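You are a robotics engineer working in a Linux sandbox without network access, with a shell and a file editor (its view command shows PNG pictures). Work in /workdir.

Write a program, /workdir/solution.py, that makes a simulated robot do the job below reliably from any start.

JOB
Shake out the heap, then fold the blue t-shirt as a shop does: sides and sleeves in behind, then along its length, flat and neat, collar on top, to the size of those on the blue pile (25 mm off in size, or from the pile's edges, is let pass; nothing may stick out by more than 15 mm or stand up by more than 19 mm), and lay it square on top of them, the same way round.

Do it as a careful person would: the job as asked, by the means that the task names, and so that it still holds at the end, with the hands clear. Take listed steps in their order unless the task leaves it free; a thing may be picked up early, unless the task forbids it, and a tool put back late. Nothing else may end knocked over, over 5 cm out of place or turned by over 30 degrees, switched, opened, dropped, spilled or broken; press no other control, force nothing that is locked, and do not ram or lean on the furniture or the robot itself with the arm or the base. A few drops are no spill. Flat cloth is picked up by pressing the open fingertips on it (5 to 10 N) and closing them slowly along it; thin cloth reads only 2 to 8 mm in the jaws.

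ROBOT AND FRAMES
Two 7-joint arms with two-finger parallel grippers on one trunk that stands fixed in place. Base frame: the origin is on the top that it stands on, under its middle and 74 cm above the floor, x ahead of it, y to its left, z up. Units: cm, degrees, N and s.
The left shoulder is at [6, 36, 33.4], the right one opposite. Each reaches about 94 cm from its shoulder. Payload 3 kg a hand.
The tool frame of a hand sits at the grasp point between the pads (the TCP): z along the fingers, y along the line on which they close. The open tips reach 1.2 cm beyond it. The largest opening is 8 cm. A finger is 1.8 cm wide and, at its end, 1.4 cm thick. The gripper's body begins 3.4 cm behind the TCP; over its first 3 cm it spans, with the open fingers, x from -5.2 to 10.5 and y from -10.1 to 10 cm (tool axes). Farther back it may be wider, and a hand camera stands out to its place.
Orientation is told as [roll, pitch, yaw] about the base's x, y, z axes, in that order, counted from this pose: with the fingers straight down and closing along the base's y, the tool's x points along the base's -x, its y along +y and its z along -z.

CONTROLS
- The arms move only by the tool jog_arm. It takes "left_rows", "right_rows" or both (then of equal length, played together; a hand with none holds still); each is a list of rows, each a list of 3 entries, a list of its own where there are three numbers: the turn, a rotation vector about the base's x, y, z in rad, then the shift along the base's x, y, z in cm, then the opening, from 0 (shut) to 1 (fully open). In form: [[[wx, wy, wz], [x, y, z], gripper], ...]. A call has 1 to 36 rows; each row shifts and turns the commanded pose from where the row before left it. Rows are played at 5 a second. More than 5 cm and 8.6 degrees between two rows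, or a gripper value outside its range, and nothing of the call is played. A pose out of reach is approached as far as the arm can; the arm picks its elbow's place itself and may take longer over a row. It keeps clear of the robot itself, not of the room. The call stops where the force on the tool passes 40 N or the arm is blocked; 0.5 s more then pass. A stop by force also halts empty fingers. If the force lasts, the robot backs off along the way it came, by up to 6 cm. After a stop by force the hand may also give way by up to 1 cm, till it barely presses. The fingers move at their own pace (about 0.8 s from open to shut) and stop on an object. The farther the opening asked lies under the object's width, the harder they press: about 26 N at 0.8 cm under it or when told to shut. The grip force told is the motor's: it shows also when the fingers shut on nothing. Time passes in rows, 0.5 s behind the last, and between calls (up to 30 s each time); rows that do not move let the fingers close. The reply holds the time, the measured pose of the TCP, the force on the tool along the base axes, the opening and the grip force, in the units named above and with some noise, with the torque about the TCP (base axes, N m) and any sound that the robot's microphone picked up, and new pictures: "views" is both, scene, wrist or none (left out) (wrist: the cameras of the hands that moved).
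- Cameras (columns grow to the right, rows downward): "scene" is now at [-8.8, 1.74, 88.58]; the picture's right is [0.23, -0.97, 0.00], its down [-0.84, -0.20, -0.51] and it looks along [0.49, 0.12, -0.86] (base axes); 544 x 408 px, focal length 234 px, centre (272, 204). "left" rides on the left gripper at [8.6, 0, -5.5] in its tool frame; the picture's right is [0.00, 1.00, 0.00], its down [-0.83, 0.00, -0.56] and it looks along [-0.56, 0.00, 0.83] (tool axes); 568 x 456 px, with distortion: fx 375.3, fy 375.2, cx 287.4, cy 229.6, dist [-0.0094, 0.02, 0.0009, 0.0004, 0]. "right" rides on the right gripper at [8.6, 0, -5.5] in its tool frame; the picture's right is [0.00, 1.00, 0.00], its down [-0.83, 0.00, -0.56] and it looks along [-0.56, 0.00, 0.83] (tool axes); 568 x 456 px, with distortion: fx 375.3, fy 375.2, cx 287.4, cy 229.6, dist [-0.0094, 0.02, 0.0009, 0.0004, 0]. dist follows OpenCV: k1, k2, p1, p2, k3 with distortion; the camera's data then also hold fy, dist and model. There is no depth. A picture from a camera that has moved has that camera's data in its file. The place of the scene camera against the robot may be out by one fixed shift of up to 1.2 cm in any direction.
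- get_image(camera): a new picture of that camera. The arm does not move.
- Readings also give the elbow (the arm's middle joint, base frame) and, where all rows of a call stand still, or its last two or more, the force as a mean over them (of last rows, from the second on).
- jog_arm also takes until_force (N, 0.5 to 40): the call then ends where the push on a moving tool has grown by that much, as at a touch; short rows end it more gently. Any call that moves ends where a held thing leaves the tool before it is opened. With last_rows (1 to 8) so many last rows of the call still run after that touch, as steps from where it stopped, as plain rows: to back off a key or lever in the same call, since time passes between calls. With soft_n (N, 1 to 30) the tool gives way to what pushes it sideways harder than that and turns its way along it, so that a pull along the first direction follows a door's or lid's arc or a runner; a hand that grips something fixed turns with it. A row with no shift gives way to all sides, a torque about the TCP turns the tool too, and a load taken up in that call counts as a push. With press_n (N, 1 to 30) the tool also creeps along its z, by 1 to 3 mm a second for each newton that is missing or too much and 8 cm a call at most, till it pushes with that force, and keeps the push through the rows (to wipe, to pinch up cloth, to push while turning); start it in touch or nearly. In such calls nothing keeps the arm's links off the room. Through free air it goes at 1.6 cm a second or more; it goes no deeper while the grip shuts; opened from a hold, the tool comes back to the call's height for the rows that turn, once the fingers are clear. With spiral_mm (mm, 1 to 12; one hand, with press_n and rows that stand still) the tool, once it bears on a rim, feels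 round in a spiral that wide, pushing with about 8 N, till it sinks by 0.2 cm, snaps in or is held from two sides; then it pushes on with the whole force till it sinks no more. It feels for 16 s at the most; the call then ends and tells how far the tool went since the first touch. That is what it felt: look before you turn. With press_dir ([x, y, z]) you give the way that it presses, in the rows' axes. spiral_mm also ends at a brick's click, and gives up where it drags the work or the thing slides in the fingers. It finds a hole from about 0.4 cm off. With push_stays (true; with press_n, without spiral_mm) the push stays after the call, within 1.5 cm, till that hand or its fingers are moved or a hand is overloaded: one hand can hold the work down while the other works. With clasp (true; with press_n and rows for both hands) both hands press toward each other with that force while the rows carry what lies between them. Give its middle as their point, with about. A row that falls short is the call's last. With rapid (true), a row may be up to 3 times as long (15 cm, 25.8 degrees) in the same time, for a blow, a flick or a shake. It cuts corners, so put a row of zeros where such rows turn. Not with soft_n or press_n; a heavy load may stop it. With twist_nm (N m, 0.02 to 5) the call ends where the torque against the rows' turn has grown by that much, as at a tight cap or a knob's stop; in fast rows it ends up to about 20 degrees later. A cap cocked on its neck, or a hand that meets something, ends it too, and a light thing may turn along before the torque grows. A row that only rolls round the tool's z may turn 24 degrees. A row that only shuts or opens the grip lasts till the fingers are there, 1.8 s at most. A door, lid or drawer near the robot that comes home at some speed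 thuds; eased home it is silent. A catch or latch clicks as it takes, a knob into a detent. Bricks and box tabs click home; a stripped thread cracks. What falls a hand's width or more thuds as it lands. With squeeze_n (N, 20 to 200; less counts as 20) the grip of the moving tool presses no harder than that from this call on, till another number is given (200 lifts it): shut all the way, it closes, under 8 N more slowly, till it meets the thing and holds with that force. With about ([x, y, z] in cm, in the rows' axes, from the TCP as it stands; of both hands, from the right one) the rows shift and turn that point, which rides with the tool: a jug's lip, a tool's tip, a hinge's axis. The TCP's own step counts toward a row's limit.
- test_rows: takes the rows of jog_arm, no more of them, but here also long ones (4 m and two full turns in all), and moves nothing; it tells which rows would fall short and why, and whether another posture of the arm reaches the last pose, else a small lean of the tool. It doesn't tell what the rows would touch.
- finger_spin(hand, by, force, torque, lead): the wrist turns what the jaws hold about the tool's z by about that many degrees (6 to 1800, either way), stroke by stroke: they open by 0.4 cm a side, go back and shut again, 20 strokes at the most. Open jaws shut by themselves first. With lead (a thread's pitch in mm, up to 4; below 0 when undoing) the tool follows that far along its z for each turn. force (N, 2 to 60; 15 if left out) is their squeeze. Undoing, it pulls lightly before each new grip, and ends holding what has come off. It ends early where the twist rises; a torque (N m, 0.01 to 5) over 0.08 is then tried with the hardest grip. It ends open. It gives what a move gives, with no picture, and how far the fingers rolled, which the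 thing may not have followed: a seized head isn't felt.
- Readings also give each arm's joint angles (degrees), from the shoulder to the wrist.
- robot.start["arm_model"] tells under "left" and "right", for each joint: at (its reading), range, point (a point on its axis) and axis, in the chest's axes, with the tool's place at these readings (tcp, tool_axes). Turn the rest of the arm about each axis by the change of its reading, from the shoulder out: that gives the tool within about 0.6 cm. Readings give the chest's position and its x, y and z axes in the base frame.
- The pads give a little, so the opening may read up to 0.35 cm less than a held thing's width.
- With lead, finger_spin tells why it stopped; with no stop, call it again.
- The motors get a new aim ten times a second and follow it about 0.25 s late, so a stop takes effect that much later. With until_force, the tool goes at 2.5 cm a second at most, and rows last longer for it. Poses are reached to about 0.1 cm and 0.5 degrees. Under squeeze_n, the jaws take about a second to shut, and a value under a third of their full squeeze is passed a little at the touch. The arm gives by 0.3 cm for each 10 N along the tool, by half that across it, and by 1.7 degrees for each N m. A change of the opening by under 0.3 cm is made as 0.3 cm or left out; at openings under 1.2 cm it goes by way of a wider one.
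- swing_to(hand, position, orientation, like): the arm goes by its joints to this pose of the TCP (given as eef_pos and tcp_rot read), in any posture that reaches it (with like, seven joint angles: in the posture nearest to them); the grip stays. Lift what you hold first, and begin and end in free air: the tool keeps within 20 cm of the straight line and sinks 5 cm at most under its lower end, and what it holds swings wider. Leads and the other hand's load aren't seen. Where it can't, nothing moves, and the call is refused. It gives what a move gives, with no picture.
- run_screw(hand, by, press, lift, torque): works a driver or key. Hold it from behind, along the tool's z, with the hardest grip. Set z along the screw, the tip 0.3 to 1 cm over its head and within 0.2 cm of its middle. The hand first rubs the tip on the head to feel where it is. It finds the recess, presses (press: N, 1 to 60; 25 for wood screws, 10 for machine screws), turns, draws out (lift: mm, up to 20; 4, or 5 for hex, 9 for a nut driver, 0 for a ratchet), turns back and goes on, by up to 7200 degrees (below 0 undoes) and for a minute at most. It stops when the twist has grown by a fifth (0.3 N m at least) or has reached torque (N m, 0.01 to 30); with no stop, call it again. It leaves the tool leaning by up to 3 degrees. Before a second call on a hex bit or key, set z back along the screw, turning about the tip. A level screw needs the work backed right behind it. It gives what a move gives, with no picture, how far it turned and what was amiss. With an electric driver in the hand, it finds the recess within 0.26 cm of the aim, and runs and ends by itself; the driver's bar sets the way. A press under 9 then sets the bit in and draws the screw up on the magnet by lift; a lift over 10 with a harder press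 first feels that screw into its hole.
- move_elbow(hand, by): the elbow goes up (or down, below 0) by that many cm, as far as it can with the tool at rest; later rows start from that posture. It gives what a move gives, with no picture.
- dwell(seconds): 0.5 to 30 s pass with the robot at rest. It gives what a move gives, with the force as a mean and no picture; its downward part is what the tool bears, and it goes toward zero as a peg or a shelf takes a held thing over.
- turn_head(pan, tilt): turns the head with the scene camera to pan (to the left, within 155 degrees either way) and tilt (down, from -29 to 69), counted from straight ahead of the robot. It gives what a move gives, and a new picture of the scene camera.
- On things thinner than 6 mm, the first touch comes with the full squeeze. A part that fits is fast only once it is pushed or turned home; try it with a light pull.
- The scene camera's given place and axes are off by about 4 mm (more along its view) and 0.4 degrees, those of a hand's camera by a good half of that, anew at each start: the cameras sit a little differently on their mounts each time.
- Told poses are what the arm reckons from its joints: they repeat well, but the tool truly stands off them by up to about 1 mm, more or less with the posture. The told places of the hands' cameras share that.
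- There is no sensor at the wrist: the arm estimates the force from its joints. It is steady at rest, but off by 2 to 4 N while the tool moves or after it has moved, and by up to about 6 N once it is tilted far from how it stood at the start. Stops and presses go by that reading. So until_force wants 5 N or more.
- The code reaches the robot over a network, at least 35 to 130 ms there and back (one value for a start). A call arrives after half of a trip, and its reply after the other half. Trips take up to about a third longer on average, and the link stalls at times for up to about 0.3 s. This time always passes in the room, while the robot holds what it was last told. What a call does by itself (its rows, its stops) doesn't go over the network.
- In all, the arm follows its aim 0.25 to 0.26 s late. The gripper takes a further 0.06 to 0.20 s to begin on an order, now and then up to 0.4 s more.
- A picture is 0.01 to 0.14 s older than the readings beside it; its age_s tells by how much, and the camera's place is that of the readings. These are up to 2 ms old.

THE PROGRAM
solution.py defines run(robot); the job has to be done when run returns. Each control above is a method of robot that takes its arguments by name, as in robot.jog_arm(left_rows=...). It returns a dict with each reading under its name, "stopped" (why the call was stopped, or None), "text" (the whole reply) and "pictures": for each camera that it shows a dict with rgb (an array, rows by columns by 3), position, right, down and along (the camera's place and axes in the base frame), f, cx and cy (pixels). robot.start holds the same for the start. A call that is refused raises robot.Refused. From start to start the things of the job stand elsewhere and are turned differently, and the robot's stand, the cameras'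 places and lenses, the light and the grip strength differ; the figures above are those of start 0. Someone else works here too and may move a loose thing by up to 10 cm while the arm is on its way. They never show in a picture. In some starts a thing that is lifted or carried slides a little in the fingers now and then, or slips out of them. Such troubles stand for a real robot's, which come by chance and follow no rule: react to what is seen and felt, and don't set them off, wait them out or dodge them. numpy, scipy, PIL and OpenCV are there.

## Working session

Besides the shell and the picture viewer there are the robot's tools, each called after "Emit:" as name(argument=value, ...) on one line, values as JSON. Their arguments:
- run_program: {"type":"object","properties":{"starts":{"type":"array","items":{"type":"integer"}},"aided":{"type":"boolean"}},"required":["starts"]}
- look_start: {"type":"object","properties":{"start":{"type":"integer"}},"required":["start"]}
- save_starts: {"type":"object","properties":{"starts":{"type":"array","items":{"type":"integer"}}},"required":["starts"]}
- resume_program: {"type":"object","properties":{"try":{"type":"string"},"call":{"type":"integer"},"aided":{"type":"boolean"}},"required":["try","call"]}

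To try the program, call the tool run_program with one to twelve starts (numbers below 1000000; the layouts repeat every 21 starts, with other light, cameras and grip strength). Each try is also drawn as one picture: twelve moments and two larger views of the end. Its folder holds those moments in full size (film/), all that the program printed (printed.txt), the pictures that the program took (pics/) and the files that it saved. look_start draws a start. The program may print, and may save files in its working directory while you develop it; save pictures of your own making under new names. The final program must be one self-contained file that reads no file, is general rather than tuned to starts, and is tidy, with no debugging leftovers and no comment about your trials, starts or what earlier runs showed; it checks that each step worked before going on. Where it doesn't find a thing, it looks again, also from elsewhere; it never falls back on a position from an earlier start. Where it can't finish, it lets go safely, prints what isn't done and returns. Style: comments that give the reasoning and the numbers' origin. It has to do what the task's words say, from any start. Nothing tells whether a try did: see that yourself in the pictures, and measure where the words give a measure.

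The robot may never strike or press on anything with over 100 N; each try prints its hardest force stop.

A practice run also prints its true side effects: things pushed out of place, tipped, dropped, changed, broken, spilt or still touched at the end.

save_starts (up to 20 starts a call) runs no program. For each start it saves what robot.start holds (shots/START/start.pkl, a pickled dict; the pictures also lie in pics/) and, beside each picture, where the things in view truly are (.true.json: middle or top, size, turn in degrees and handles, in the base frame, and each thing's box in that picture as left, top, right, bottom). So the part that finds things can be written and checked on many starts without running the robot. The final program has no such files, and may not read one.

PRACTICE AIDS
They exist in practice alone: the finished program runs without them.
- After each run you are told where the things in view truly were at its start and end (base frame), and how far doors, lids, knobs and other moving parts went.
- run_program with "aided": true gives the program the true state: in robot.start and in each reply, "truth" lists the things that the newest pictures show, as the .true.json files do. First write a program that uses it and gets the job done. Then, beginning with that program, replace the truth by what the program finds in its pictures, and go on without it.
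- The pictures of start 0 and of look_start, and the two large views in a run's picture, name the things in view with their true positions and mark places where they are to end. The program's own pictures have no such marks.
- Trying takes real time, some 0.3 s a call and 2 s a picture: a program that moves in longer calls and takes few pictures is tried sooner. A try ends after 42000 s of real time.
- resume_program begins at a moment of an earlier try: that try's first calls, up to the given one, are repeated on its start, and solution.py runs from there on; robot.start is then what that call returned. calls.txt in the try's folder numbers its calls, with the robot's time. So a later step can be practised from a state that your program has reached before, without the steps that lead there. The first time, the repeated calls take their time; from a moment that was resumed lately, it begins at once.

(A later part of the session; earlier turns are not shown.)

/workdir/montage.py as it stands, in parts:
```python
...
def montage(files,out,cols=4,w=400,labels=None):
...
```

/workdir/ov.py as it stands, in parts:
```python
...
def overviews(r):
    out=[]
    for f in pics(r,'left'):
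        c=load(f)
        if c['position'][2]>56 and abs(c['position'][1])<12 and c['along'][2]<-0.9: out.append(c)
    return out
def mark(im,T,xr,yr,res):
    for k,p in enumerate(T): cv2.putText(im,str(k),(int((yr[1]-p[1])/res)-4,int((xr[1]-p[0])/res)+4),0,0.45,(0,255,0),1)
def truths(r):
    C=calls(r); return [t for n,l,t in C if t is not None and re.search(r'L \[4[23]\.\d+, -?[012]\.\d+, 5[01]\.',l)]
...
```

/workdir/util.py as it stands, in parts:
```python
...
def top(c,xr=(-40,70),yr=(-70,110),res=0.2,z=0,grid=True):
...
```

```bash
cd /workdir; cat src/d_cloth.py
```

```text
# ---------------------------------------------------------------- handling cloth

def pinch(bot, targets, opening=1.0):
    """Press the open fingertips on the cloth and close them; targets is {hand: (TCP, tool axes)}.
    The tips reach 1.2 cm past the TCP and the arm gives 0.3 cm for 10 N, so a TCP at 1.2 to 1.6,
    by the cloth's thickness, presses with 5 to 10 N."""
    poses = {}
    for h, (p, R) in targets.items():
        # Lean only about the closing line, so that both fingers touch, and keep their edges' height.
        R = bot.arm[h].eased(np.add(p, [0, 0, 3]), R, axis=R[:, 1])
        poses[h] = np.add(p, [0, 0, 1.2 * (-R[2, 2] - 1) + 0.9 * abs(R[2, 0])]), R
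    bot.move(**{h: (p + [0, 0, 7], R, opening) for h, (p, R) in poses.items()}, **FAST)
    bot.move(**{h: [(p + [0, 0, 1.2], R, opening), (p, R, opening)] for h, (p, R) in poses.items()},
             ease=False, touch=True)
    if bot.jog(poses, [0])['stopped']:  # too much cloth under the tips: ease off
        bot.jog(poses, [0.15, 0])
    bot.check_hold(poses)


def shake(bot, hands, views='none'):
    bot.jog(hands, [-11, 0, 11, 0] * 2, rapid=True, views=views)
    bot.check_hold(hands)


def widen(bot, span, **options):
    """Draw the hands apart along y to that span. The knit takes about 1.3 N for each cm of stretch,
    so 12 N ends it harmlessly where the cloth between them is shorter than supposed."""
    more = (span - bot.pos('left')[1] + bot.pos('right')[1]) / 2
    bot.move(**both(lambda h: (bot.pos(h) + [0, SIDE[h] * more, 0], None, 0)),
             step=0.5, ease=False, touch=True, until_force=12, **options)
    bot.check_hold()


def release(bot, opening, *shifts):
    """Open no wider than needed and leave by these shifts, so as not to disturb the cloth."""
    at = both(bot.pos)
    bot.move(**both(lambda h: [(None, None, opening)] + [(at[h] + s, None, opening) for s in shifts]), ease=False)


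def withdraw(bot):
    """After a failure: set down what is held, and take the arms up to where they began."""
    start, at = bot.robot.start, both(bot.pos)
    back = max(0, np.mean([at[h][0] for h in HANDS]) - 40)  # so that nothing falls over the far edge
    down = {h: ([at[h][0] - back, at[h][1], min(at[h][2], 20)], bot.rot(h), 0) for h in HANDS if bot.holds(h)}
    for step in (lambda h: down.get(h, (None, None, None)),
                 lambda h: (None, None, 1),
                 lambda h: ([*bot.pos(h)[:2], max(bot.pos(h)[2], 22)], bot.rot(h), 1)):
        try:
            bot.move(**both(step), touch=True)
        except Failed:
            continue
    waiting = [h for h in HANDS if not bot.swing(h, start, start[h + '_joint angles'])]
    for h in waiting:  # the other arm may have been in its way
        bot.swing(h, start, start[h + '_joint angles'])


# ---------------------------------------------------------------- shaking out

SIDE_SPAN = 54.6  # hem corner to sleeve corner along one side, just taut, with the lead below
LONG_SPAN = 66.0  # sleeve to sleeve; the diagonal is 71
LEAD = 10.0  # the sleeve's corner stands out this far past the side seam, so it is held higher


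def pick_up(bot):
    """Take the loose shirt with the right hand by the tip that lies farthest from its middle."""
    for elsewhere in (None, (39, 35), (30, -15)):
        things = (look(bot, elsewhere, 1.0) if elsewhere else survey(bot, 1.0)).things(bot.pile)
        if things and things[0].sum() * CELL ** 2 > 250:  # even a tight heap covers more
            break
    else:
        raise Failed('the shirt was not found')
    points = MAP[things[0]]
    middle = points.mean(0)
    points = points[(points[:, 0] > 18) & (points[:, 0] < 56) & (np.abs(points[:, 1] + 2) < 38)]  # in reach
    if not len(points):
        raise Failed('the shirt lies out of reach')
    spot, way = corner(points, points[np.argmax(np.linalg.norm(points - middle, axis=1))] - middle)
    R = tool(nearest_angle(way + 90, 45, 180))
    bot.move(left=([47, 42, 40], across('left'), 1), right=([40, -12, 28], R, 1), **FAST)
    bot.move(right=([*spot, 20], R, 1), **FAST)
    pinch(bot, {'right': ([*spot, 1.45], R)})


def take_lowest(bot, hand):
    """Shake the shirt from one hand and trail it over the table. The tip that hung lowest is a
    corner, and the other hand takes it."""
    s, other, p = SIDE[hand], OTHER[hand], bot.pos(hand)
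    middle = 0 if hand == 'right' else -10  # keeps the shirt off the pile
    bot.move(**{hand: [([max(p[0], 36), 0.7 * p[1], max(p[2], 35)], None, 0),
                       ([46, middle - 10 * s, 80], across(hand, 10, 65), 0)],
                other: [(None, None, 1), ([47, -33 * s, 36], across(other), 1)]}, **FAST)
    shake(bot, [hand])
    bot.move(**{hand: ([46, middle + 38 * s, 40], across(hand, -10, 10), 0),
                other: ([46, middle - 18 * s, 30], across(other, 0, -10), 1)}, views='wrist')
    bot.check_hold([hand])
    points = View(bot.state['pictures'][other], 0.5).shirt(bot.pile)[0]
    spot, way = corner(points, [-0.1, -s])
    pinch(bot, {other: ([*spot, 1.3], tool(nearest_angle(way, 90 * s, 180)))})


def hold_up(bot):
    """Stretch the shirt between the hands, shake it, and tell from its outline how it is held.
    Gives that, whether the print faces the robot, and how far the shirt hangs down."""
    def hands(span, lead, middle):
        return both(lambda h: ([47, middle + SIDE[h] * span / 2, 60 + lead * (h == 'right')], across(h, -12, 20), 0))

    apart = np.linalg.norm(bot.pos('left') - bot.pos('right'))
    bot.move(**hands(np.clip(apart - 1, 26, 50), LEAD, -3), rapid=True, step=7, turn=14)
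    widen(bot, SIDE_SPAN, views='scene')
    long = np.median(hanging_outline(bot)[0][35:66]) > 9.5  # a side sags by 5 at most, the others by 15
    if long:
        bot.move(**hands(SIDE_SPAN + 3, 0, 0))
        widen(bot, LONG_SPAN)
    shake(bot, HANDS, views='scene')
    _, depth, ink = hanging_outline(bot)
    printed = ink > 0.008  # the print is 3 to 6 % of the front
    left, right = np.median(depth[18:27]), np.median(depth[74:83])
    if long:
        # Between the sleeves hangs the whole body; beside a hem corner only a narrow wedge.
        if min(np.median(depth[20:30]), np.median(depth[70:80])) > 36:
            return 'sleeves', printed, np.median(depth[30:70])
        if min(left, right) < 30:
            return 'diagonal' if left < right else 'sleeve left', printed, depth.max()
    elif depth.max() > 56:
        # Under a side hangs the body's width of 48, and the other sleeve below that.
        if depth.argmax() > 60 and 33 < np.median(depth[12:30]) < 52:
            return 'side', printed, np.median(depth[10:30])
        if depth.argmax() < 55:
            return 'sleeve left', printed, depth.max()
    return 'other', printed, depth.max()


def change_corner(bot, hand, toward, depth, look_y):
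    """Trail the shirt's lower edge onto the table. While the other hand keeps it up, this one
    lets go and takes the corner that lies farthest that way."""
    s, y = SIDE[hand], both(lambda h: bot.pos(h)[1] - SIDE[h])
    x = 25 if hand == 'right' else 29  # the lowest point touches down here, still within reach
    bot.move(**both(lambda h: [([x, y[h], depth + 4], across(h, -42, 10), 0),
                               ([x + 3, y[h], depth - 3], across(h, -42, 10), 0),
                               ([50, y[h], max(depth + x - 49, 6)], across(h, -15, 10), 0)]))
    bot.check_hold([OTHER[hand]])
    bot.move(**{hand: [(None, None, 1), (bot.pos(hand) + [0, 0, 8], None, 1),
                       ([36, look_y, 32], tool(-80 * s, -20, 14 * s), 1)]}, views='wrist', **FAST)
    spot, way = corner(View(bot.state['pictures'][hand], 0.5).shirt(bot.pile)[0], toward)
    pinch(bot, {hand: ([*spot, 1.3], tool(nearest_angle(way, -45 * s, 90)))})


def shake_out(bot):
    """Work from whatever the hands hold to the side hold with the print toward the robot. The way
    leads from both sleeves to a diagonal, and from a diagonal to a side."""
    newest = 'left'
    for _ in range(18):
        try:
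            holding = [h for h in HANDS if bot.holds(h)]
            if not holding:
                pick_up(bot)
                continue
            if len(holding) == 1:
                newest = OTHER[holding[0]]
                take_lowest(bot, holding[0])
                continue
            hold, printed, depth = hold_up(bot)
            if hold == 'side' and printed:
                return
            if hold == 'other':
                bot.move(**{OTHER[newest]: (None, None, 1)})
            elif hold in ('side', 'sleeves'):
                newest, right_hem = 'left', hold == 'sleeves' and not printed
                change_corner(bot, newest, [-1, -1 if right_hem else 1], depth, -12 if right_hem else 18)
            else:
                newest, diagonal = 'right', hold == 'diagonal'
                change_corner(bot, newest, [-1, 0.6 if diagonal else -0.3], depth, 0 if diagonal else -8)
        except Empty as why:
            print('Taking hold again:', why)
        except Failed as why:
            print('Setting the shirt down:', why)
            withdraw(bot)
    raise Failed('the shirt could not be shaken out')


# ---------------------------------------------------------------- folding

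FAR_EDGE = 53.5  # of the folded shirt; the table ends at 57


def lay_face_up(bot):
    """Let the lower part sink onto the table near the robot, and draw the held side out from there.
    That lays the far half flat, which is where the fold line is."""
    y, lead = both(lambda h: bot.pos(h)[1]), {'left': 0, 'right': LEAD}
    bot.move(**both(lambda h: [([25, y[h], 57 + lead[h]], across(h, -40, 10), 0),
                               ([25, y[h], 32 + lead[h]], across(h, -42, 5), 0),
                               ([25 + lead[h] / 2, y[h], 25 + lead[h] / 2], across(h, -42, 5), 0),
                               ([40 + lead[h], y[h], 10], across(h, -30), 0),
                               ([48 + lead[h], y[h], 3], across(h, -25), 0)]))
    bot.check_hold()
    release(bot, 0.5, [2, 0, 3], [3, 0, 12])


def fold_line(bot):
    """The ends of the line on which the far side folds. The body is 48 wide and the pile 28, so at
    the hem the line runs 9.7 inside the side seam. The shoulder has no such edge and lies askew,
    drawn in by the sleeve: there the line passes 1.8 beyond the end of the print's lowest line."""
    points, lines = survey(bot, 0.3).shirt(bot.pile)
    if not lines:
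        raise Failed('the print does not face up')
    hem = points[points[:, 0] > 38, 1].max(initial=-99)
    seam = np.median([extent(points, 1, hem - d)[1] for d in range(5, 18)])
    print_end = max(lines, key=lambda line: line[:, 1].max())[:, 0].max()
    bot.require(13 < seam - print_end < 19, 'the side was not laid flat')  # (48 - 15 of print) / 2
    x = {'left': seam - 9.7, 'right': print_end + 1.8}
    return {'left': np.array([x['left'], extent(points, 0, x['left'])[1]]),
            'right': np.array([x['right'], extent(points, 0, x['right'])[0]])}


def fold_sides(bot):
    """Lift the shirt by the fold line: the far side and sleeve drop behind. Lower it toward the
    robot till just the folded width still hangs, so that the near side and sleeve lie face down,
    and lay the front over them."""
    opening = 0.58  # gathers 4.6 cm: enough to hold both layers, little enough for a sharp fold
    ends = fold_line(bot)
    spots = both(lambda h: ends[h] - [0, 1.6 * SIDE[h]])
    bot.move(**both(lambda h: ([*spots[h], 22], across(h), opening)), **FAST)
    pinch(bot, both(lambda h: ([*spots[h], 1.2], across(h))), opening)

    width = bot.pile.width + 0.8  # the near fold's bend takes up the extra
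    near, hanging = FAR_EDGE - width, width - (4 * opening - 1.2)  # the fold's top is inside the jaws

    def way(span, *stations):
        return both(lambda h: [([x, -7 + SIDE[h] * span / 2, z], across(h, lean), 0) for x, z, lean in stations])

    top = (near + 23, 52, -5)
    lay = [(near + 9, hanging + 11, -25), (near - 2, hanging, -40), (near + 4, hanging - 6, -40),
           (near + hanging - 6, 6, -30), (near + hanging, 2.4, -30)]
    bot.move(**way(np.linalg.norm(bot.pos('left') - bot.pos('right')), (42, 25, -10), top))
    bot.prepare(**way(60, top, *lay))
    widen(bot, 64)  # the line is 66 long, less the two pinches: this draws it straight
    bot.move(**way(bot.pos('left')[1] - bot.pos('right')[1] - 0.7, *lay))
    bot.check_hold()
    release(bot, 0.35, [2.5, 0, 0.3], [5, 0, 1.5], [5, 0, 12])


def see_strip(bot):
    """Check the strip. Gives the half that is to lie on top, as a rectangle as wide as the strip
    is at the fold, and where the print begins in it."""
    points, lines = survey(bot, 1.0).shirt(bot.pile)
    pile = bot.pile
    ys = np.arange(points[:, 1].min() + 8, points[:, 1].max() - 3)
    if len(ys) < 40 or not lines:
        raise Failed('the sides were not folded in')
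    slope, x = np.polyfit(ys, [extent(points, 1, y).mean() for y in ys], 1)
    axis = Rect((x, 0), heading((slope, 1)))
    points, ink = axis.local(points), axis.local(np.vstack(lines))
    collar, hem = points[:, 0].min(), points[:, 0].max()
    length = pile.length - 0.9  # the fold's bend adds the rest
    widths = [np.ptp(extent(points, 0, collar + d)) for d in np.arange(8, length)]
    bot.require(abs(np.median(widths) - pile.width) < 2.3, 'the shirt is not as wide as the pile')
    bot.require(np.abs(points[:, 1]).max() < np.median(widths) / 2 + 1.5, 'a corner sticks out at the side')
    bot.require(64 < hem - collar < 2 * length + 2, 'the shirt does not lie at its full length')
    bot.require(abs(ink[:, 1].min() + ink[:, 1].max()) / 2 < 3, 'the print is not in the middle')
    edges = extent(points, 0, collar + length)
    top = Rect(axis.at(collar + length / 2, edges.mean()), axis.angle, length, np.ptp(edges))
    return top, print_start(ink) - [collar + length / 2, edges.mean()]


def print_start(ink):
    """The middle of the print's upper edge, in the axes that its points are given in."""
    return np.array([np.percentile(ink[:, 0], 1), np.mean(np.percentile(ink[:, 1], [1, 99]))])


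def by_the_sides(rect, width, near):
    """Poses for holding a folded shirt of that width by its two sides, 1.6 cm inside them, at a
    place along the rectangle. The hands lean apart to make room for their bodies, and both
    cameras face away from the robot."""
    def pose(hand, along, z, lean=0, stretch=0):
        side = 1 if hand == near else -1
        apart = 5 if hand == near else 20 if hand == 'right' else 12
        return (np.r_[rect.at(along, side * (width - 3.2 + stretch) / 2), z],
                tool(rect.angle + 90, *(lean * rect.u - side * apart * rect.v)), 0)
    return pose


def take_by_the_sides(bot, pose, along, z, opening):
    bot.move(**both(lambda h: (pose(h, along, 24)[0] + [0, 14 * SIDE[h], 0], pose(h, along, 24)[1], opening)), **FAST)
    bot.move(**both(lambda h: (*pose(h, along, 16)[:2], opening)), **FAST)
    pinch(bot, both(lambda h: pose(h, along, z)[:2]), opening)


def leave_by_the_sides(bot, way):
    bot.check_hold()
    release(bot, 0.5, [0, 0, 0], [*way, 4], [*way, 12])
    bot.move(**both(lambda h: (bot.pos(h) + [0, 14 * SIDE[h], 8], None, 1)), **FAST)
    bot.move(left=([48, 30, 40], tool(-30, -10), 1), right=ASIDE, **FAST)


def fold_length(bot, top):
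    """Lift the strip by the fold and carry that over the collar, which draws the hem half in.
    Coming back on an arc about the collar lays the upper half flat over it. The hem half is left
    doubled; it straightens when the shirt is drawn onto the pile."""
    pose, fold = by_the_sides(top, top.width, near='left'), top.length / 2
    take_by_the_sides(bot, pose, fold, 1.4, 0.85)  # a wide bite, to get all six layers
    bot.move(**both(lambda h: [pose(h, fold, 6, 0, 0.6), pose(h, fold - 22, 24, -30 * (h == 'left'), 1)]))
    bot.check_hold()
    bot.move(**both(lambda h: [pose(h, fold - back, z, -15, 1) for back, z in ((11, 24), (4.5, 14), (2.5, 3))]))
    leave_by_the_sides(bot, top.u)


def see_packet(bot, top):
    """Check the folded shirt on the table. Gives its rectangle, as wide as it is at the fold."""
    points = look(bot, top.centre + [0, 12], 2.0).shirt(bot.pile)[0]
    packet = Rect.around(points, top.angle)
    bot.require(abs(packet.length - top.length + 1) < 4 and packet.width < bot.pile.width + 3,
                'the shirt did not fold cleanly along its length')
    edges = extent(packet.local(points), 0, packet.length / 2 - 3)
    return Rect(packet.at(0, edges.mean()), packet.angle, packet.length, np.ptp(edges))


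def draw_onto_pile(bot, packet):
    """Take the folded shirt by its fold and draw it up the pile's collar end and along the pile.
    With the fold held 17 cm up, the trailing half of the shirt keeps to the surface, whose drag
    pulls the layers straight."""
    opening, pile = 0.65, bot.pile
    start, over = by_the_sides(packet, packet.width, 'right'), by_the_sides(pile, packet.width, 'right')
    fold = packet.length / 2 + 0.4 - 4 * opening  # one finger comes down just on the fold
    take_by_the_sides(bot, start, fold, 1.6, opening)
    bot.move(**both(lambda h: [start(h, fold + 1, 6, 0, 0.6), over(h, -20, 17, 0, 1)]))
    bot.check_hold()
    end = pile.length / 2 - 3.6  # the fold unfurls this far ahead of the fingers
    bot.move(**both(lambda h: [over(h, -8, 17, 0, 1), over(h, 4, 17, 5, 1), over(h, end, PILE_TOP + 3, 15, 1)]), step=3)
    leave_by_the_sides(bot, pile.u)


def check_stack(bot, print_place):
    """The shirt has the pile's colour, so its place on the pile is told by its print, and what
    sticks out by the outline of both."""
    pile = bot.pile
    look(bot, pile.centre, STACK_TOP)
    outline, face = (View(bot.state['pictures']['left'], z) for z in (STACK_TOP, PILE_TOP + 2.5))
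    stack = max(outline.things(), key=lambda thing: (pile.outside(MAP[thing]) < 0).sum(), default=None)
    ink = MAP[face.ink & (pile.outside(MAP) < 0)]
    if stack is None or len(ink) < 50:
        raise Failed('the shirt is not seen on the pile')
    bot.require(pile.outside(MAP[stack]).max() < 2.2, 'the shirt sticks out over the pile')
    bot.require(np.abs(print_start(pile.local(ink)) - print_place).max() < 2.5, 'the shirt is not square on the pile')


def clear_pile(bot):
    """Take a badly laid shirt off the pile, and set it down on the right."""
    pile = bot.pile
    for along in (-12, 0, 10):
        spot, R = pile.at(along, 0), across('right')
        if not look(bot, pile.centre, 1.0).things(None):
            continue
        bot.move(left=([47, 55, 40], across('left'), 1), right=([*spot, 22], R, 1), **FAST)
        bot.move(right=([*spot, PILE_TOP + 1], R, 1), step=0.5, touch=True, until_force=7)
        bot.jog(['right'], [0])
        if bot.holds('right'):
            bot.move(right=[([*spot, 45], R, 0), ([42, -32, 40], R, 0), ([42, -32, 12], R, 0), (None, None, 1), ASIDE])
            return
        bot.move(right=[(None, None, 1), ([*spot, 22], R, 1), ASIDE])


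# ---------------------------------------------------------------- the job

ATTEMPTS = 4


def fold_and_stack(bot):
    if bot.home:
        clear_pile(bot)
        see_pile(bot, PILE_TOP)
        return_pile(bot, PILE_TOP)
    shake_out(bot)
    lay_face_up(bot)
    fold_sides(bot)
    top, print_place = see_strip(bot)
    fold_length(bot, top)
    fetch_pile(bot, see_packet(bot, top))
    draw_onto_pile(bot, see_packet(bot, top))
    check_stack(bot, print_place)


def run(robot):
    bot, undone = Bot(robot), []
    try:
        bot.call('turn_head', pan=0, tilt=55)  # takes in the table and a shirt held up over it
        bot.pile = find_pile(bot)
        for attempt in range(1, ATTEMPTS + 1):
            bot.flaws = undone if attempt == ATTEMPTS else None
            try:
                fold_and_stack(bot)
                break
            except Failed as why:
                print(f'Attempt {attempt} failed: {why}')
                withdraw(bot)
        else:
            undone.append('the shirt is not folded and laid on the pile')
        if bot.home:
            return_pile(bot, STACK_TOP)
    except Failed as why:
        undone.append(str(why))
        withdraw(bot)
    print('Not done: ' + '; '.join(undone) if undone else 'The shirt lies folded on the pile.')
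```

```bash
cd /workdir; cat src/b_see.py; cat src/shim.py
```

```text
# ---------------------------------------------------------------- seeing

CELL = 0.25  # of the map into which pictures are laid; about two pixels of a hand's camera
MAP = np.stack(np.meshgrid(np.arange(70, -10, -CELL), np.arange(100, -55, -CELL), indexing='ij'), -1)
PILE_TOP = 4.7  # a board of 0.8 and two folded shirts of about 2
STACK_TOP = 6.5  # where the outline is widest once the third shirt lies on them
ASIDE = ([50, -38, 26], across('right', -10), 1)  # the right hand, out of the left camera's view


def seen_at(picture, mask, points):
    """The picture's mask at the places where these points show in it."""
    d = points - np.asarray(picture['position'])
    depth = np.maximum(d @ picture['along'], 1e-3)
    x, y = d @ picture['right'] / depth, d @ picture['down'] / depth
    if 'dist' in picture:
        k1, k2, p1, p2, k3 = picture['dist']
        r2 = np.minimum(x * x + y * y, 2.0)
        gain = 1 + k1 * r2 + k2 * r2 ** 2 + k3 * r2 ** 3
        x, y = (x * gain + 2 * p1 * x * y + p2 * (r2 + 2 * x * x),
                y * gain + p1 * (r2 + 2 * y * y) + 2 * p2 * x * y)
    column = picture['cx'] + picture['f'] * x
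    row = picture['cy'] + picture.get('fy', picture['f']) * y
    return cv2.remap(*(a.astype(np.float32) for a in (mask, column, row)), cv2.INTER_LINEAR) > 0.5


def cloth_and_ink(picture, points):
    """Which points show blue cloth, and which of them show its print. Blueness is a ratio of
    colours, which shade does not change, taken against the picture's least blue parts, which
    takes out the camera's colour cast; the cloth lies about 0.6 above them."""
    log = np.log(cv2.GaussianBlur(picture['rgb'].astype(np.float32), (0, 0), 0.8) + 8)
    blueness = log[..., 2] - (log[..., 0] + log[..., 1]) / 2
    blue = blueness > np.median(blueness[blueness < np.percentile(blueness, 5) + 0.35]) + 0.3
    cloth = seen_at(picture, ndi.binary_fill_holes(ndi.binary_closing(blue, iterations=2) | blue), points)
    return cloth, ndi.binary_erosion(cloth, iterations=4) & ~seen_at(picture, blue, points)


def pieces(mask, least):
    """The mask's connected parts of more than so many cells, largest first."""
    labels, count = ndi.label(mask)
    sizes = np.bincount(labels.ravel(), minlength=count + 1)
    return [labels == k for k in 1 + np.argsort(-sizes[1:]) if sizes[k] > least]


class View:
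    """A picture laid onto the level plane at height z, as seen from above."""

    def __init__(self, picture, z):
        self.camera, self.z = np.asarray(picture['position']), z
        self.cloth, self.ink = cloth_and_ink(picture, np.dstack([MAP, np.full(MAP.shape[:2], z)]))

    def things(self, pile=None):
        """The blue things of over 30 square cm, apart from what the pile covers."""
        cloth = self.cloth
        for z in (0, PILE_TOP) if pile else ():
            scale = (self.camera[2] - z) / (self.camera[2] - self.z)
            cloth = cloth & (pile.outside(self.camera[:2] + (MAP - self.camera[:2]) * scale) > 2)
        return pieces(ndi.binary_opening(cloth, iterations=2), 30 / CELL ** 2)

    def shirt(self, pile):
        """The loose shirt's points, and those of each line of its print (the lines run along x)."""
        things = self.things(pile)
        if not things:
            raise Failed('the shirt is not in view')
        ink = self.ink & things[0]
        lines = [MAP[line & ink] for line in pieces(ndi.binary_dilation(ink, np.ones((7, 1))), 40)]
        return MAP[things[0]], [line for line in lines if len(line) > 15]


def look(bot, at, z):
    """Look straight down on a place with the left hand's camera, which is set 34 degrees off the
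    fingers. They hide the far side, so the hand stands a little beyond the place."""
    bot.move(left=([at[0] + 9, at[1], 45], tool(0, -34), 1), right=ASIDE, views='wrist', **FAST)
    return View(bot.state['pictures']['left'], z)


def survey(bot, z):
    """Look down from high enough to see all 68 cm of the shirt lying across the table."""
    bot.move(left=[([48, 20, 30], across('left', -10), 1), ([43, 0, 51], tool(-3, -28, -7), 1)],
             right=[([50, -33, 22], *ASIDE[1:]), ASIDE], views='wrist', **FAST)
    return View(bot.state['pictures']['left'], z)


def corner(points, toward):
    """Where to pinch the corner that reaches farthest that way, and the way it points.
    2.2 cm in from the tip leaves room for the cloth to slide a little in the fingers."""
    tip = points[np.argmax(points @ toward)]
    way = heading(tip - points[np.linalg.norm(points - tip, axis=1) < 6.5].mean(0))
    return tip - 2.2 * unit(way), way


def extent(points, axis, value):
    """The least and the greatest other coordinate of the points that have this one."""
    line = points[np.abs(points[:, axis] - value) < 0.6, 1 - axis]
    if not len(line):
        raise Failed('the shirt does not lie as it should')
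    return np.array([line.min(), line.max()])


def hanging_outline(bot):
    """From the scene picture, at each hundredth of the way from the left hand to the right: how
    far below the hands the cloth begins and ends. Also the share of it that shows print."""
    left, right = bot.pos('left'), bot.pos('right')
    drop = np.arange(0, 80, 0.5)[:, None]
    points = left + (right - left) * np.linspace(0, 1, 101)[None, :, None] - drop[..., None] * [0, 0, 1]
    cloth, ink = cloth_and_ink(bot.state['pictures']['scene'], points)
    parts = pieces(cloth & (points[..., 2] > -3), 100)
    if not parts:
        raise Failed('nothing is seen hanging from the hands')
    cloth = parts[0]
    return np.where(cloth, drop, 80).min(0), np.where(cloth, drop, 0).max(0), ink[cloth].mean()




# ================================================================ development only
import time as _time
_LOG = open('log.txt', 'w')
np.set_printoptions(precision=1, suppress=True, linewidth=200)
_print = print
def log(*a): _print(*a, file=_LOG, flush=True)
def print(*a): _print(*a); log('PRINT', *a)
Rect.__repr__ = lambda s: 'Rect(%.1f %.1f a=%.1f %.1fx%.1f)' % (*s.centre, s.angle, s.length, s.width)
_call = Bot.call
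FILM = True
def _logged(s, name, **k):
    if FILM and name == 'jog_arm' and k.get('views', 'none') == 'none' and (0 in s.grip.values()): k['views'] = 'scene'
    t = _time.time(); s.n = getattr(s, 'n', 0) + 1
    try: st = _call(s, name, **k)
    except Failed as e: log(s.n, name, 'REFUSED', e); raise
    log(s.n, name, 't=%.1f real=%.0f' % (st['time'], _time.time() - t), *[x for h in HANDS for x in (h[0].upper(), st[h + '_eef_pos'], np.round(st[h + '_tcp_rot']).astype(int).tolist(), st[h + '_opening'], 'F', st[h + '_wrist_force'], 'E', np.round(st[h + '_elbow']).astype(int).tolist())], st.get('stopped') or '')
    for t in st.get('truth') or []:
        if 'own_corners' in t: log('   truth', t['own_corners'], t['neck'], t['lies_open'], t['top_z'])
    return st
Bot.call = _logged
def things(b): return [(t['name'][:5], t['centre'], t['yaw']) for t in b.state.get('truth') or [] if 'own_corners' not in t]
def cloth(b): return ([t for t in b.state.get('truth') or [] if 'own_corners' in t] or [None])[0]
def held(b):
    t = cloth(b)
    if t is None: return ''
    d = both(lambda h: np.linalg.norm(np.array(t['own_corners']) - b.pos(h), axis=1))
    return {h: (int(d[h].argmin()), float(d[h].min().round(1))) for h in HANDS}
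def stereo(b, c, name):
    for dy in (-7, 7):
        b.move(left=([c[0] + 9, c[1] + dy, 40], tool(0, -34), 1), views='wrist', **FAST); log('STEREO', name, b.n)
def _wrap(name, after=None):
    f = globals()[name]
    def g(b, *a, **k):
        log('==', name, *a)
        r = f(b, *a, **k)
        x = after(b, r, *a) if after else ''
        if after or r is not None: _print('%3d t=%.0f' % (b.n, b.state['time']), name, '' if r is None else r, x or ''); log('-->', name, r, x)
        return r
    globals()[name] = g
top_z = lambda b: 'top_z %s' % (cloth(b) or {}).get('top_z')
_wrap('find_pile', lambda b, r: things(b))
_wrap('see_pile', lambda b, r, z: (b.pile, things(b)))
_wrap('hold_up', lambda b, r: (held(b), np.median(hanging_outline(b)[0][35:66]), hanging_outline(b)[1][5::10].astype(int), 'span %.1f' % (b.pos('left')[1] - b.pos('right')[1])))
_wrap('pinch', lambda b, r, t, *a: [(h, b.pos(h), b.state[h + '_opening'], b.state[h + '_wrist_force'][2]) for h in t])
_wrap('see_strip', lambda b, r: (top_z(b), STEREO and stereo(b, (38, -12), 'strip')))
_wrap('see_packet', lambda b, r, t: top_z(b))
_wrap('check_stack', lambda b, r, p: (top_z(b), STEREO and stereo(b, b.pile.centre, 'stack')))
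_wrap('return_pile', lambda b, r, z: (top_z(b), STEREO and stereo(b, b.pile.centre, 'end')))
for _n in ('pick_up', 'take_lowest', 'change_corner', 'lay_face_up', 'fold_line', 'fold_sides', 'fold_length', 'fetch_pile', 'draw_onto_pile', 'clear_pile', 'withdraw', 'push'): _wrap(_n)
_require = Bot.require
def _soft(s, ok, flaw):
    if not ok: print('FLAW', flaw)
    if not any(w in flaw for w in LENIENT): _require(s, ok, flaw)
Bot.require = _soft
STEREO = True
LENIENT = ('as wide', 'middle', 'over the pile', 'square', 'cleanly')
ATTEMPTS = 2
```

```bash
cd /workdir; ls runs | tail -20; ls runs/017_start0; ls runs/017_start0/pics | head -80; cat util.py ov.py ov2.py montage.py; cat lg
```

```text
014_start4
014_start5
014_start6
014_start7
014_start8
014_start9
015_start3
016_start3
017_start0
017_start1
017_start10
017_start11
017_start2
017_start3
017_start4
017_start5
017_start6
017_start7
017_start8
017_start9
calls.txt
film
film.png
log.txt
pics
printed.txt
solution.py
000_left.json
000_left.png
000_right.json
000_right.png
000_scene.json
000_scene.png
001_scene.json
001_scene.png
002_left.json
002_left.png
002_right.json
002_right.png
003_left.json
003_left.png
003_right.json
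003_right.png
010_scene.json
010_scene.png
011_scene.json
011_scene.png
012_scene.json
012_scene.png
013_left.json
013_left.png
013_right.json
013_right.png
014_scene.json
014_scene.png
015_scene.json
015_scene.png
016_scene.json
016_scene.png
017_scene.json
017_scene.png
018_scene.json
018_scene.png
019_scene.json
019_scene.png
020_scene.json
020_scene.png
021_scene.json
021_scene.png
022_scene.json
022_scene.png
023_right.json
023_right.png
024_scene.json
024_scene.png
025_scene.json
025_scene.png
026_scene.json
026_scene.png
027_scene.json
027_scene.png
028_scene.json
028_scene.png
029_scene.json
029_scene.png
031_scene.json
031_scene.png
033_left.json
033_left.png
033_right.json
033_right.png
038_scene.json
038_scene.png
039_scene.json
039_scene.png
040_scene.json
040_scene.png
041_scene.json
041_scene.png
043_left.json
043_left.png
043_right.json
043_right.png
045_left.json
045_left.png
052_left.json
052_left.png
import numpy as np, cv2, json, pickle
def project(c,P):
    P=np.asarray(P,float)-np.asarray(c['position'])
    z=P@np.asarray(c['along']); z=np.where(z<1e-3,1e-3,z)
    x=P@np.asarray(c['right'])/z; y=P@np.asarray(c['down'])/z
    if 'dist' in c:
        k1,k2,p1,p2,k3=c['dist']; r2=np.minimum(x*x+y*y,2.0); g=1+k1*r2+k2*r2**2+k3*r2**3
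        x,y=x*g+2*p1*x*y+p2*(r2+2*x*x),y*g+p1*(r2+2*y*y)+2*p2*x*y
    return np.stack([c['cx']+c['f']*x,c['cy']+c.get('fy',c['f'])*y],-1)
def top(c,xr=(-40,70),yr=(-70,110),res=0.2,z=0,grid=True):
    xs=np.arange(xr[1],xr[0],-res); ys=np.arange(yr[1],yr[0],-res)
    X,Y=np.meshgrid(xs,ys,indexing='ij')
    uv=project(c,np.stack([X,Y,X*0+z],-1)).astype(np.float32)
    im=cv2.remap(np.ascontiguousarray(c['rgb'][...,::-1]),uv[...,0],uv[...,1],cv2.INTER_CUBIC)
    if grid:
        ov=im.copy()
        for x in range(-100,150,10):
            r=int(round((xr[1]-x)/res)); cv2.line(ov,(0,r),(im.shape[1],r),(0,255,255),1); cv2.putText(im,str(x),(2,r-2),0,0.4,(0,0,255),1);cv2.putText(ov,str(x),(2,r-2),0,0.4,(0,0,255),1)
        for y in range(-150,150,10):
            r=int(round((yr[1]-y)/res)); cv2.line(ov,(r,0),(r,im.shape[0]),(0,255,255),1); cv2.putText(im,str(y),(r+2,12),0,0.4,(0,0,255),1);cv2.putText(ov,str(y),(r+2,12),0,0.4,(0,0,255),1)
        im=cv2.addWeighted(im,0.75,ov,0.25,0)
    return im
def load(p):
    c=json.load(open(p[:-4]+'.json')); c['rgb']=cv2.imread(p)[...,::-1].copy(); return c
import sys
from util import *; from picks import *; from montage import montage
def overviews(r):
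    out=[]
    for f in pics(r,'left'):
        c=load(f)
        if c['position'][2]>56 and abs(c['position'][1])<12 and c['along'][2]<-0.9: out.append(c)
    return out
def mark(im,T,xr,yr,res):
    for k,p in enumerate(T): cv2.putText(im,str(k),(int((yr[1]-p[1])/res)-4,int((xr[1]-p[0])/res)+4),0,0.45,(0,255,0),1)
def truths(r):
    C=calls(r); return [t for n,l,t in C if t is not None and re.search(r'L \[4[23]\.\d+, -?[012]\.\d+, 5[01]\.',l)]
if __name__=='__main__':
    run=sys.argv[1]; ims=[]; lab=[]
    for s in sys.argv[2:]:
        r='%s_start%s'%(run,s); O=overviews(r); TT=truths(r)
        for k in range(3):
            if k<len(O):
                xr,yr=(12,62),(-46,30); im=top(O[k],xr,yr,res=0.14,z=0.3)
                if k<len(TT): mark(im,TT[k],xr,yr,0.14)
                im=np.clip(im*1.25,0,255).astype(np.uint8)
            else: im=np.zeros((357,543,3),np.uint8)
            ims.append(im); lab.append('%s'%s)
    montage(ims,'/tmp/m.png',3,543,lab)
import sys
from ov import *
run=sys.argv[1]; ims=[]; lab=[]
for s in sys.argv[2:]:
    r='%s_start%s'%(run,s); O=overviews(r); TT=truths(r)
    for k in range(2):
        if k<len(O):
            xr,yr=(12,62),(-46,30); im=top(O[k],xr,yr,res=0.16,z=0.3)
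            if k<len(TT): mark(im,TT[k],xr,yr,0.16)
            im=np.clip(im*1.25,0,255).astype(np.uint8)
        else: im=np.zeros((313,475,3),np.uint8)
        ims.append(im); lab.append('%s'%s)
montage(ims,'/tmp/m.png',4,475,lab)
import sys,cv2,numpy as np
def montage(files,out,cols=4,w=400,labels=None):
    ims=[]
    for i,f in enumerate(files):
        im=cv2.imread(f) if isinstance(f,str) else f
        if im is None: im=np.zeros((408,544,3),np.uint8)
        im=cv2.resize(im,(w,int(round(im.shape[0]*w/im.shape[1]))),interpolation=cv2.INTER_AREA if im.shape[1]>w else cv2.INTER_CUBIC)
        t=labels[i] if labels else (f.replace('runs/','').replace('pics/','').replace('.png','') if isinstance(f,str) else '')
        cv2.putText(im,t,(3,13),0,0.45,(0,0,0),3); cv2.putText(im,t,(3,13),0,0.45,(0,255,255),1); ims.append(im)
    H=max(i.shape[0] for i in ims); ims=[np.pad(i,((0,H-i.shape[0]),(0,0),(0,0))) for i in ims]
    while len(ims)%cols: ims.append(ims[0]*0)
    cv2.imwrite(out,np.vstack([np.hstack(ims[i:i+cols]) for i in range(0,len(ims),cols)]))
if __name__=='__main__': montage(sys.argv[3:],'/tmp/m.png',int(sys.argv[1]),int(sys.argv[2]))
#!/bin/bash
grep -v "   q " runs/$1/log.txt | sed -E 's/ E \[[^]]*\]//g; s/, /,/g' | cut -c1-${2:-200}
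```

```bash
cd /workdir; cat src/c_pile.py
```

```text
# ---------------------------------------------------------------- the pile

def find_pile(bot):
    """The pile is the blue thing that fills its rectangle. Look closely at what the head sees,
    then along the table."""
    seen = View(bot.state['pictures']['scene'], PILE_TOP).things()
    places = sorted((MAP[thing].mean(0) for thing in seen), key=lambda p: -p[1])
    for x, y in places + [(36, y) for y in (60, 35, 10, -15)]:
        at = np.array([np.clip(x, 30, 42), y])
        view = look(bot, at, PILE_TOP)
        for thing in view.things():
            pile = Rect.around(MAP[thing], 0)
            full = thing.sum() * CELL ** 2 > 0.88 * pile.length * pile.width  # the collar's notch is 5 %
            whole = np.linalg.norm(pile.centre - at) < 14 and 22 < pile.width < pile.length < 42
            ink = pile.local(MAP[thing & view.ink])
            if full and whole and len(ink):
                if np.median(ink[:, 0]) < 0:  # the print lies in the half away from the collar
                    raise Failed('the pile lies with its collars away from the robot')
                return pile
    raise Failed('the pile was not found')


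def fit_outline(cloth, guess):
    """The pile's pose within 12 cm and 30 degrees of the guess that lays its three straight edges
    on the cloth's outline, and the misfit from 0 to 1. The errors are capped, so cloth that
    touches the pile or a hidden stretch of edge does not draw the fit aside."""
    depth = (ndi.distance_transform_edt(cloth) - ndi.distance_transform_edt(~cloth)) * CELL
    a, b = guess.length / 2, guess.width / 2
    edge = [(x, y) for x in np.linspace(6 - a, a - 1, 14) for y in (-b, b)]
    edge += [(a, y) for y in np.linspace(1 - b, b - 1, 14)]
    inner = [(x, y) for x in np.linspace(6 - a, a - 2, 4) for y in np.linspace(2 - b, b - 2, 4)]
    x, y = np.array(edge + inner).T
    best = np.r_[guess.centre, guess.angle]
    for reach, cap in ((12, 3), (2, 1.5), (0.5, 0.8)):
        steps = np.linspace(-reach, reach, 13)
        poses = best + np.stack(np.meshgrid(steps, steps, 2.5 * steps), -1).reshape(-1, 3)
        cos, sin = unit(poses[:, 2:])
        places = np.array([poses[:, :1] + cos * x - sin * y, poses[:, 1:2] + sin * x + cos * y])
        error = ndi.map_coordinates(depth, (MAP[0, 0, :, None, None] - places) / CELL, order=1, mode='nearest')
        error[:, len(edge):] = np.minimum(error[:, len(edge):], 0)
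        misfit = np.minimum(np.abs(error), cap).mean(1) / cap
        best = poses[misfit.argmin()]
    return guess.moved(best[:2], best[2]), misfit.min()


def see_pile(bot, z):
    """Measure where the pile is now; look from other places if its outline does not fit."""
    fits = []
    for shift in ((0, 0), (0, 12), (0, -12)):
        fits.append(fit_outline(look(bot, bot.pile.centre + shift, z).cloth, bot.pile))
        bot.pile, misfit = min(fits, key=lambda fit: fit[1])
        if misfit < 0.5:
            return
    if misfit > 0.65:
        raise Failed('the pile is not where it should be')


COLLAR_END, RIGHT_SIDE, FOLD_END, LEFT_SIDE = 0, 90, 180, -90  # the way a push on it goes, from u


def push(bot, goal, face):
    """Slide the pile toward a pose with the left hand's open fingers flat against one face.
    A sliding plate turns by spot * way / r^2 when pushed at that spot beside its middle, with
    r^2 = 132 the square of the mean distance of its underside from the middle. Pushed there, it
    stays against both fingers and follows the hand."""
    pile = bot.pile
    half, other = pile.length / 2 - 0.5, pile.width / 2  # the collar's tips are not the pile's end
    if face in (LEFT_SIDE, RIGHT_SIDE):
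        half, other = other, half
    outermost = 0.5 * other  # both fingers, 5.4 cm to each side, must meet the board
    turn = goal.angle - pile.angle
    ahead, aside = Rect(pile.centre, pile.angle + face + turn / 2).local(goal.centre)
    if ahead < 0.5:
        raise Failed('the pile cannot be pushed there')
    aside = np.clip(aside, -ahead / 4, ahead / 4)  # more of a slant, and the fingers would slide
    most = (outermost + 2) * ahead  # the push may act 2 cm off the middle between the fingers
    turn = np.clip(turn, *np.degrees((np.array([-most, most]) - half * aside) / 132))
    spot = np.clip(-(132 * np.radians(turn) + half * aside) / ahead, -outermost, outermost)

    def pushed(t):
        centre = Rect(pile.centre, pile.angle + face + turn * t / 2).at(ahead * t, aside * t)
        return Rect(centre, pile.angle + face + turn * t)

    def hand(t, gap, z):
        # Leant by 38 degrees, the gripper's body stays off the shirts; its fingertips then stand
        # 2 cm ahead of the TCP and, at z = 1.7, low enough to bear on the board.
        at = pushed(t)
        return np.r_[at.at(-half - gap - 2.05, spot), z], tool(at.angle - 182, *38 * at.u), 1

    down, slide = hand(0, 2.5, 1.7), [hand(t, 0, 1.7) for t in np.linspace(0, 1, 7)]
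    away = [hand(1, 2.5, 2), hand(1, 3.5, 9), hand(1, 3.5, 17)]
    for (p, _, _), x in zip(away, (0, 38, 43)):  # rising nearer to the shoulder would fold the arm up
        p[0] = max(p[0], x)
    bot.move(left=hand(0, 2.5, 17), ease=False, **FAST)
    bot.prepare(ease=False, left=[down] + slide + away)
    bot.move(left=hand(0, 2.5, 9), ease=False)
    if bot.move(left=down, ease=False, step=1, touch=True, until_force=10):
        raise Failed('something lies where the fingers should go down')
    bot.pile = pile.moved(pushed(0.5).centre, pile.angle + turn / 2)  # the best guess if it is cut short
    bot.move(left=slide, ease=False, step=1.5)
    bot.pile = pile.moved(pushed(1).centre, pile.angle + turn)
    bot.move(left=away, ease=False)


def steer(bot, next_push, z):
    """Push and look, till next_push(pile) asks for no more."""
    for _ in range(8):
        order = next_push(bot.pile)
        if order is None:
            return
        try:
            push(bot, *order)
        except Failed as why:
            print('A push went wrong:', why)
            withdraw(bot)
        see_pile(bot, z)
    raise Failed('the pile could not be brought to its place')


def turning_push(pile, face, angle):
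    """The shortest push on that face that turns the pile to this angle: about 1 cm for each
    5 degrees, slanted to help the turn."""
    turn = angle - pile.angle
    way = Rect(pile.centre, pile.angle + face + turn / 2)
    return pile.moved(way.at(abs(turn) / 5, -turn / 22), angle), face


def fetch_pile(bot, packet):
    """Bring the pile in line with the folded shirt, collar end toward it. The gap of 9 cm leaves
    room for the hands, and for the shirt's lower half to straighten before it meets the pile."""
    see_pile(bot, PILE_TOP)
    bot.home = bot.pile
    goal = bot.pile.moved(packet.at((packet.length + bot.pile.length) / 2 + 9, 0), 90)

    def next_push(pile):
        if pile.angle < 45 and pile.centre[1] > 30:
            # Far enough out and in for its corners to pass the left arm's foot as it turns.
            return pile.moved((45, 24), 18), LEFT_SIDE
        if pile.angle < 65:
            return turning_push(pile, RIGHT_SIDE, 88)
        if pile.centre[1] > goal.centre[1] + 2.5:
            return goal, FOLD_END

    steer(bot, next_push, PILE_TOP)


def return_pile(bot, z):
    """Slide the pile back to within 2 cm and 8 degrees of where it stood."""
    home = bot.home
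    # The turn is to end about 7 cm to the right of home, since the last push aims best over such
    # a way; past y = 60 the hand could not get behind the pile for it.
    x, y = home.centre + [0.5, -7] - turning_push(home.moved((0, 0), 88), FOLD_END, home.angle)[0].centre
    staging = home.moved((x, min(y, 60)), 88)

    def next_push(pile):
        if pile.angle > home.angle + 40:
            if pile.angle > 65 and pile.centre[1] < staging.centre[1] - 8:
                return staging, COLLAR_END
            return turning_push(pile, FOLD_END, home.angle)
        along, aside = pile.local(home.centre)
        if abs(aside) > max(1.5, -along):
            return home, RIGHT_SIDE if aside > 0 else LEFT_SIDE
        if along < -1.5:
            return home, FOLD_END

    steer(bot, next_push, z)
    bot.home = None
```

```bash
cd /workdir; cat picks.py; cat > ov3.py <<'EOF'
import sys
from ov import *
# lay + strip survey of the first attempt (skips the heap survey)
run=sys.argv[1]; ims=[]; lab=[]
for s in sys.argv[2:]:
    r='%s_start%s'%(run,s); O=overviews(r); TT=truths(r)
    for k in (1,2):
        if k<len(O):
            xr,yr=(12,62),(-46,30); im=top(O[k],xr,yr,res=0.16,z=0.3)
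            if k<len(TT): mark(im,TT[k],xr,yr,0.16)
            im=np.clip(im*1.25,0,255).astype(np.uint8)
        else: im=np.zeros((313,475,3),np.uint8)
        ims.append(im); lab.append('%s'%s)
montage(ims,'/tmp/m.png',4,475,lab)
EOF
python3 ov3.py 017 0 2 3 4 5 7 8 10 11
```

```text
import re,glob,json,sys
import numpy as np
def calls(run):
    """list of (n, line, truth or None)"""
    out=[]
    for l in open('runs/%s/log.txt'%run):
        m=re.match(r'(\d+) (\w+) t=',l)
        if m: out.append([int(m.group(1)),l,None])
        elif l.startswith('   truth') and out:
            a=re.findall(r'-?\d+\.\d+',l); out[-1][2]=np.array(a[:15],float).reshape(5,3)
    return out
def pics(run,cam): return sorted(glob.glob('runs/%s/pics/*_%s.png'%(run,cam)))
```

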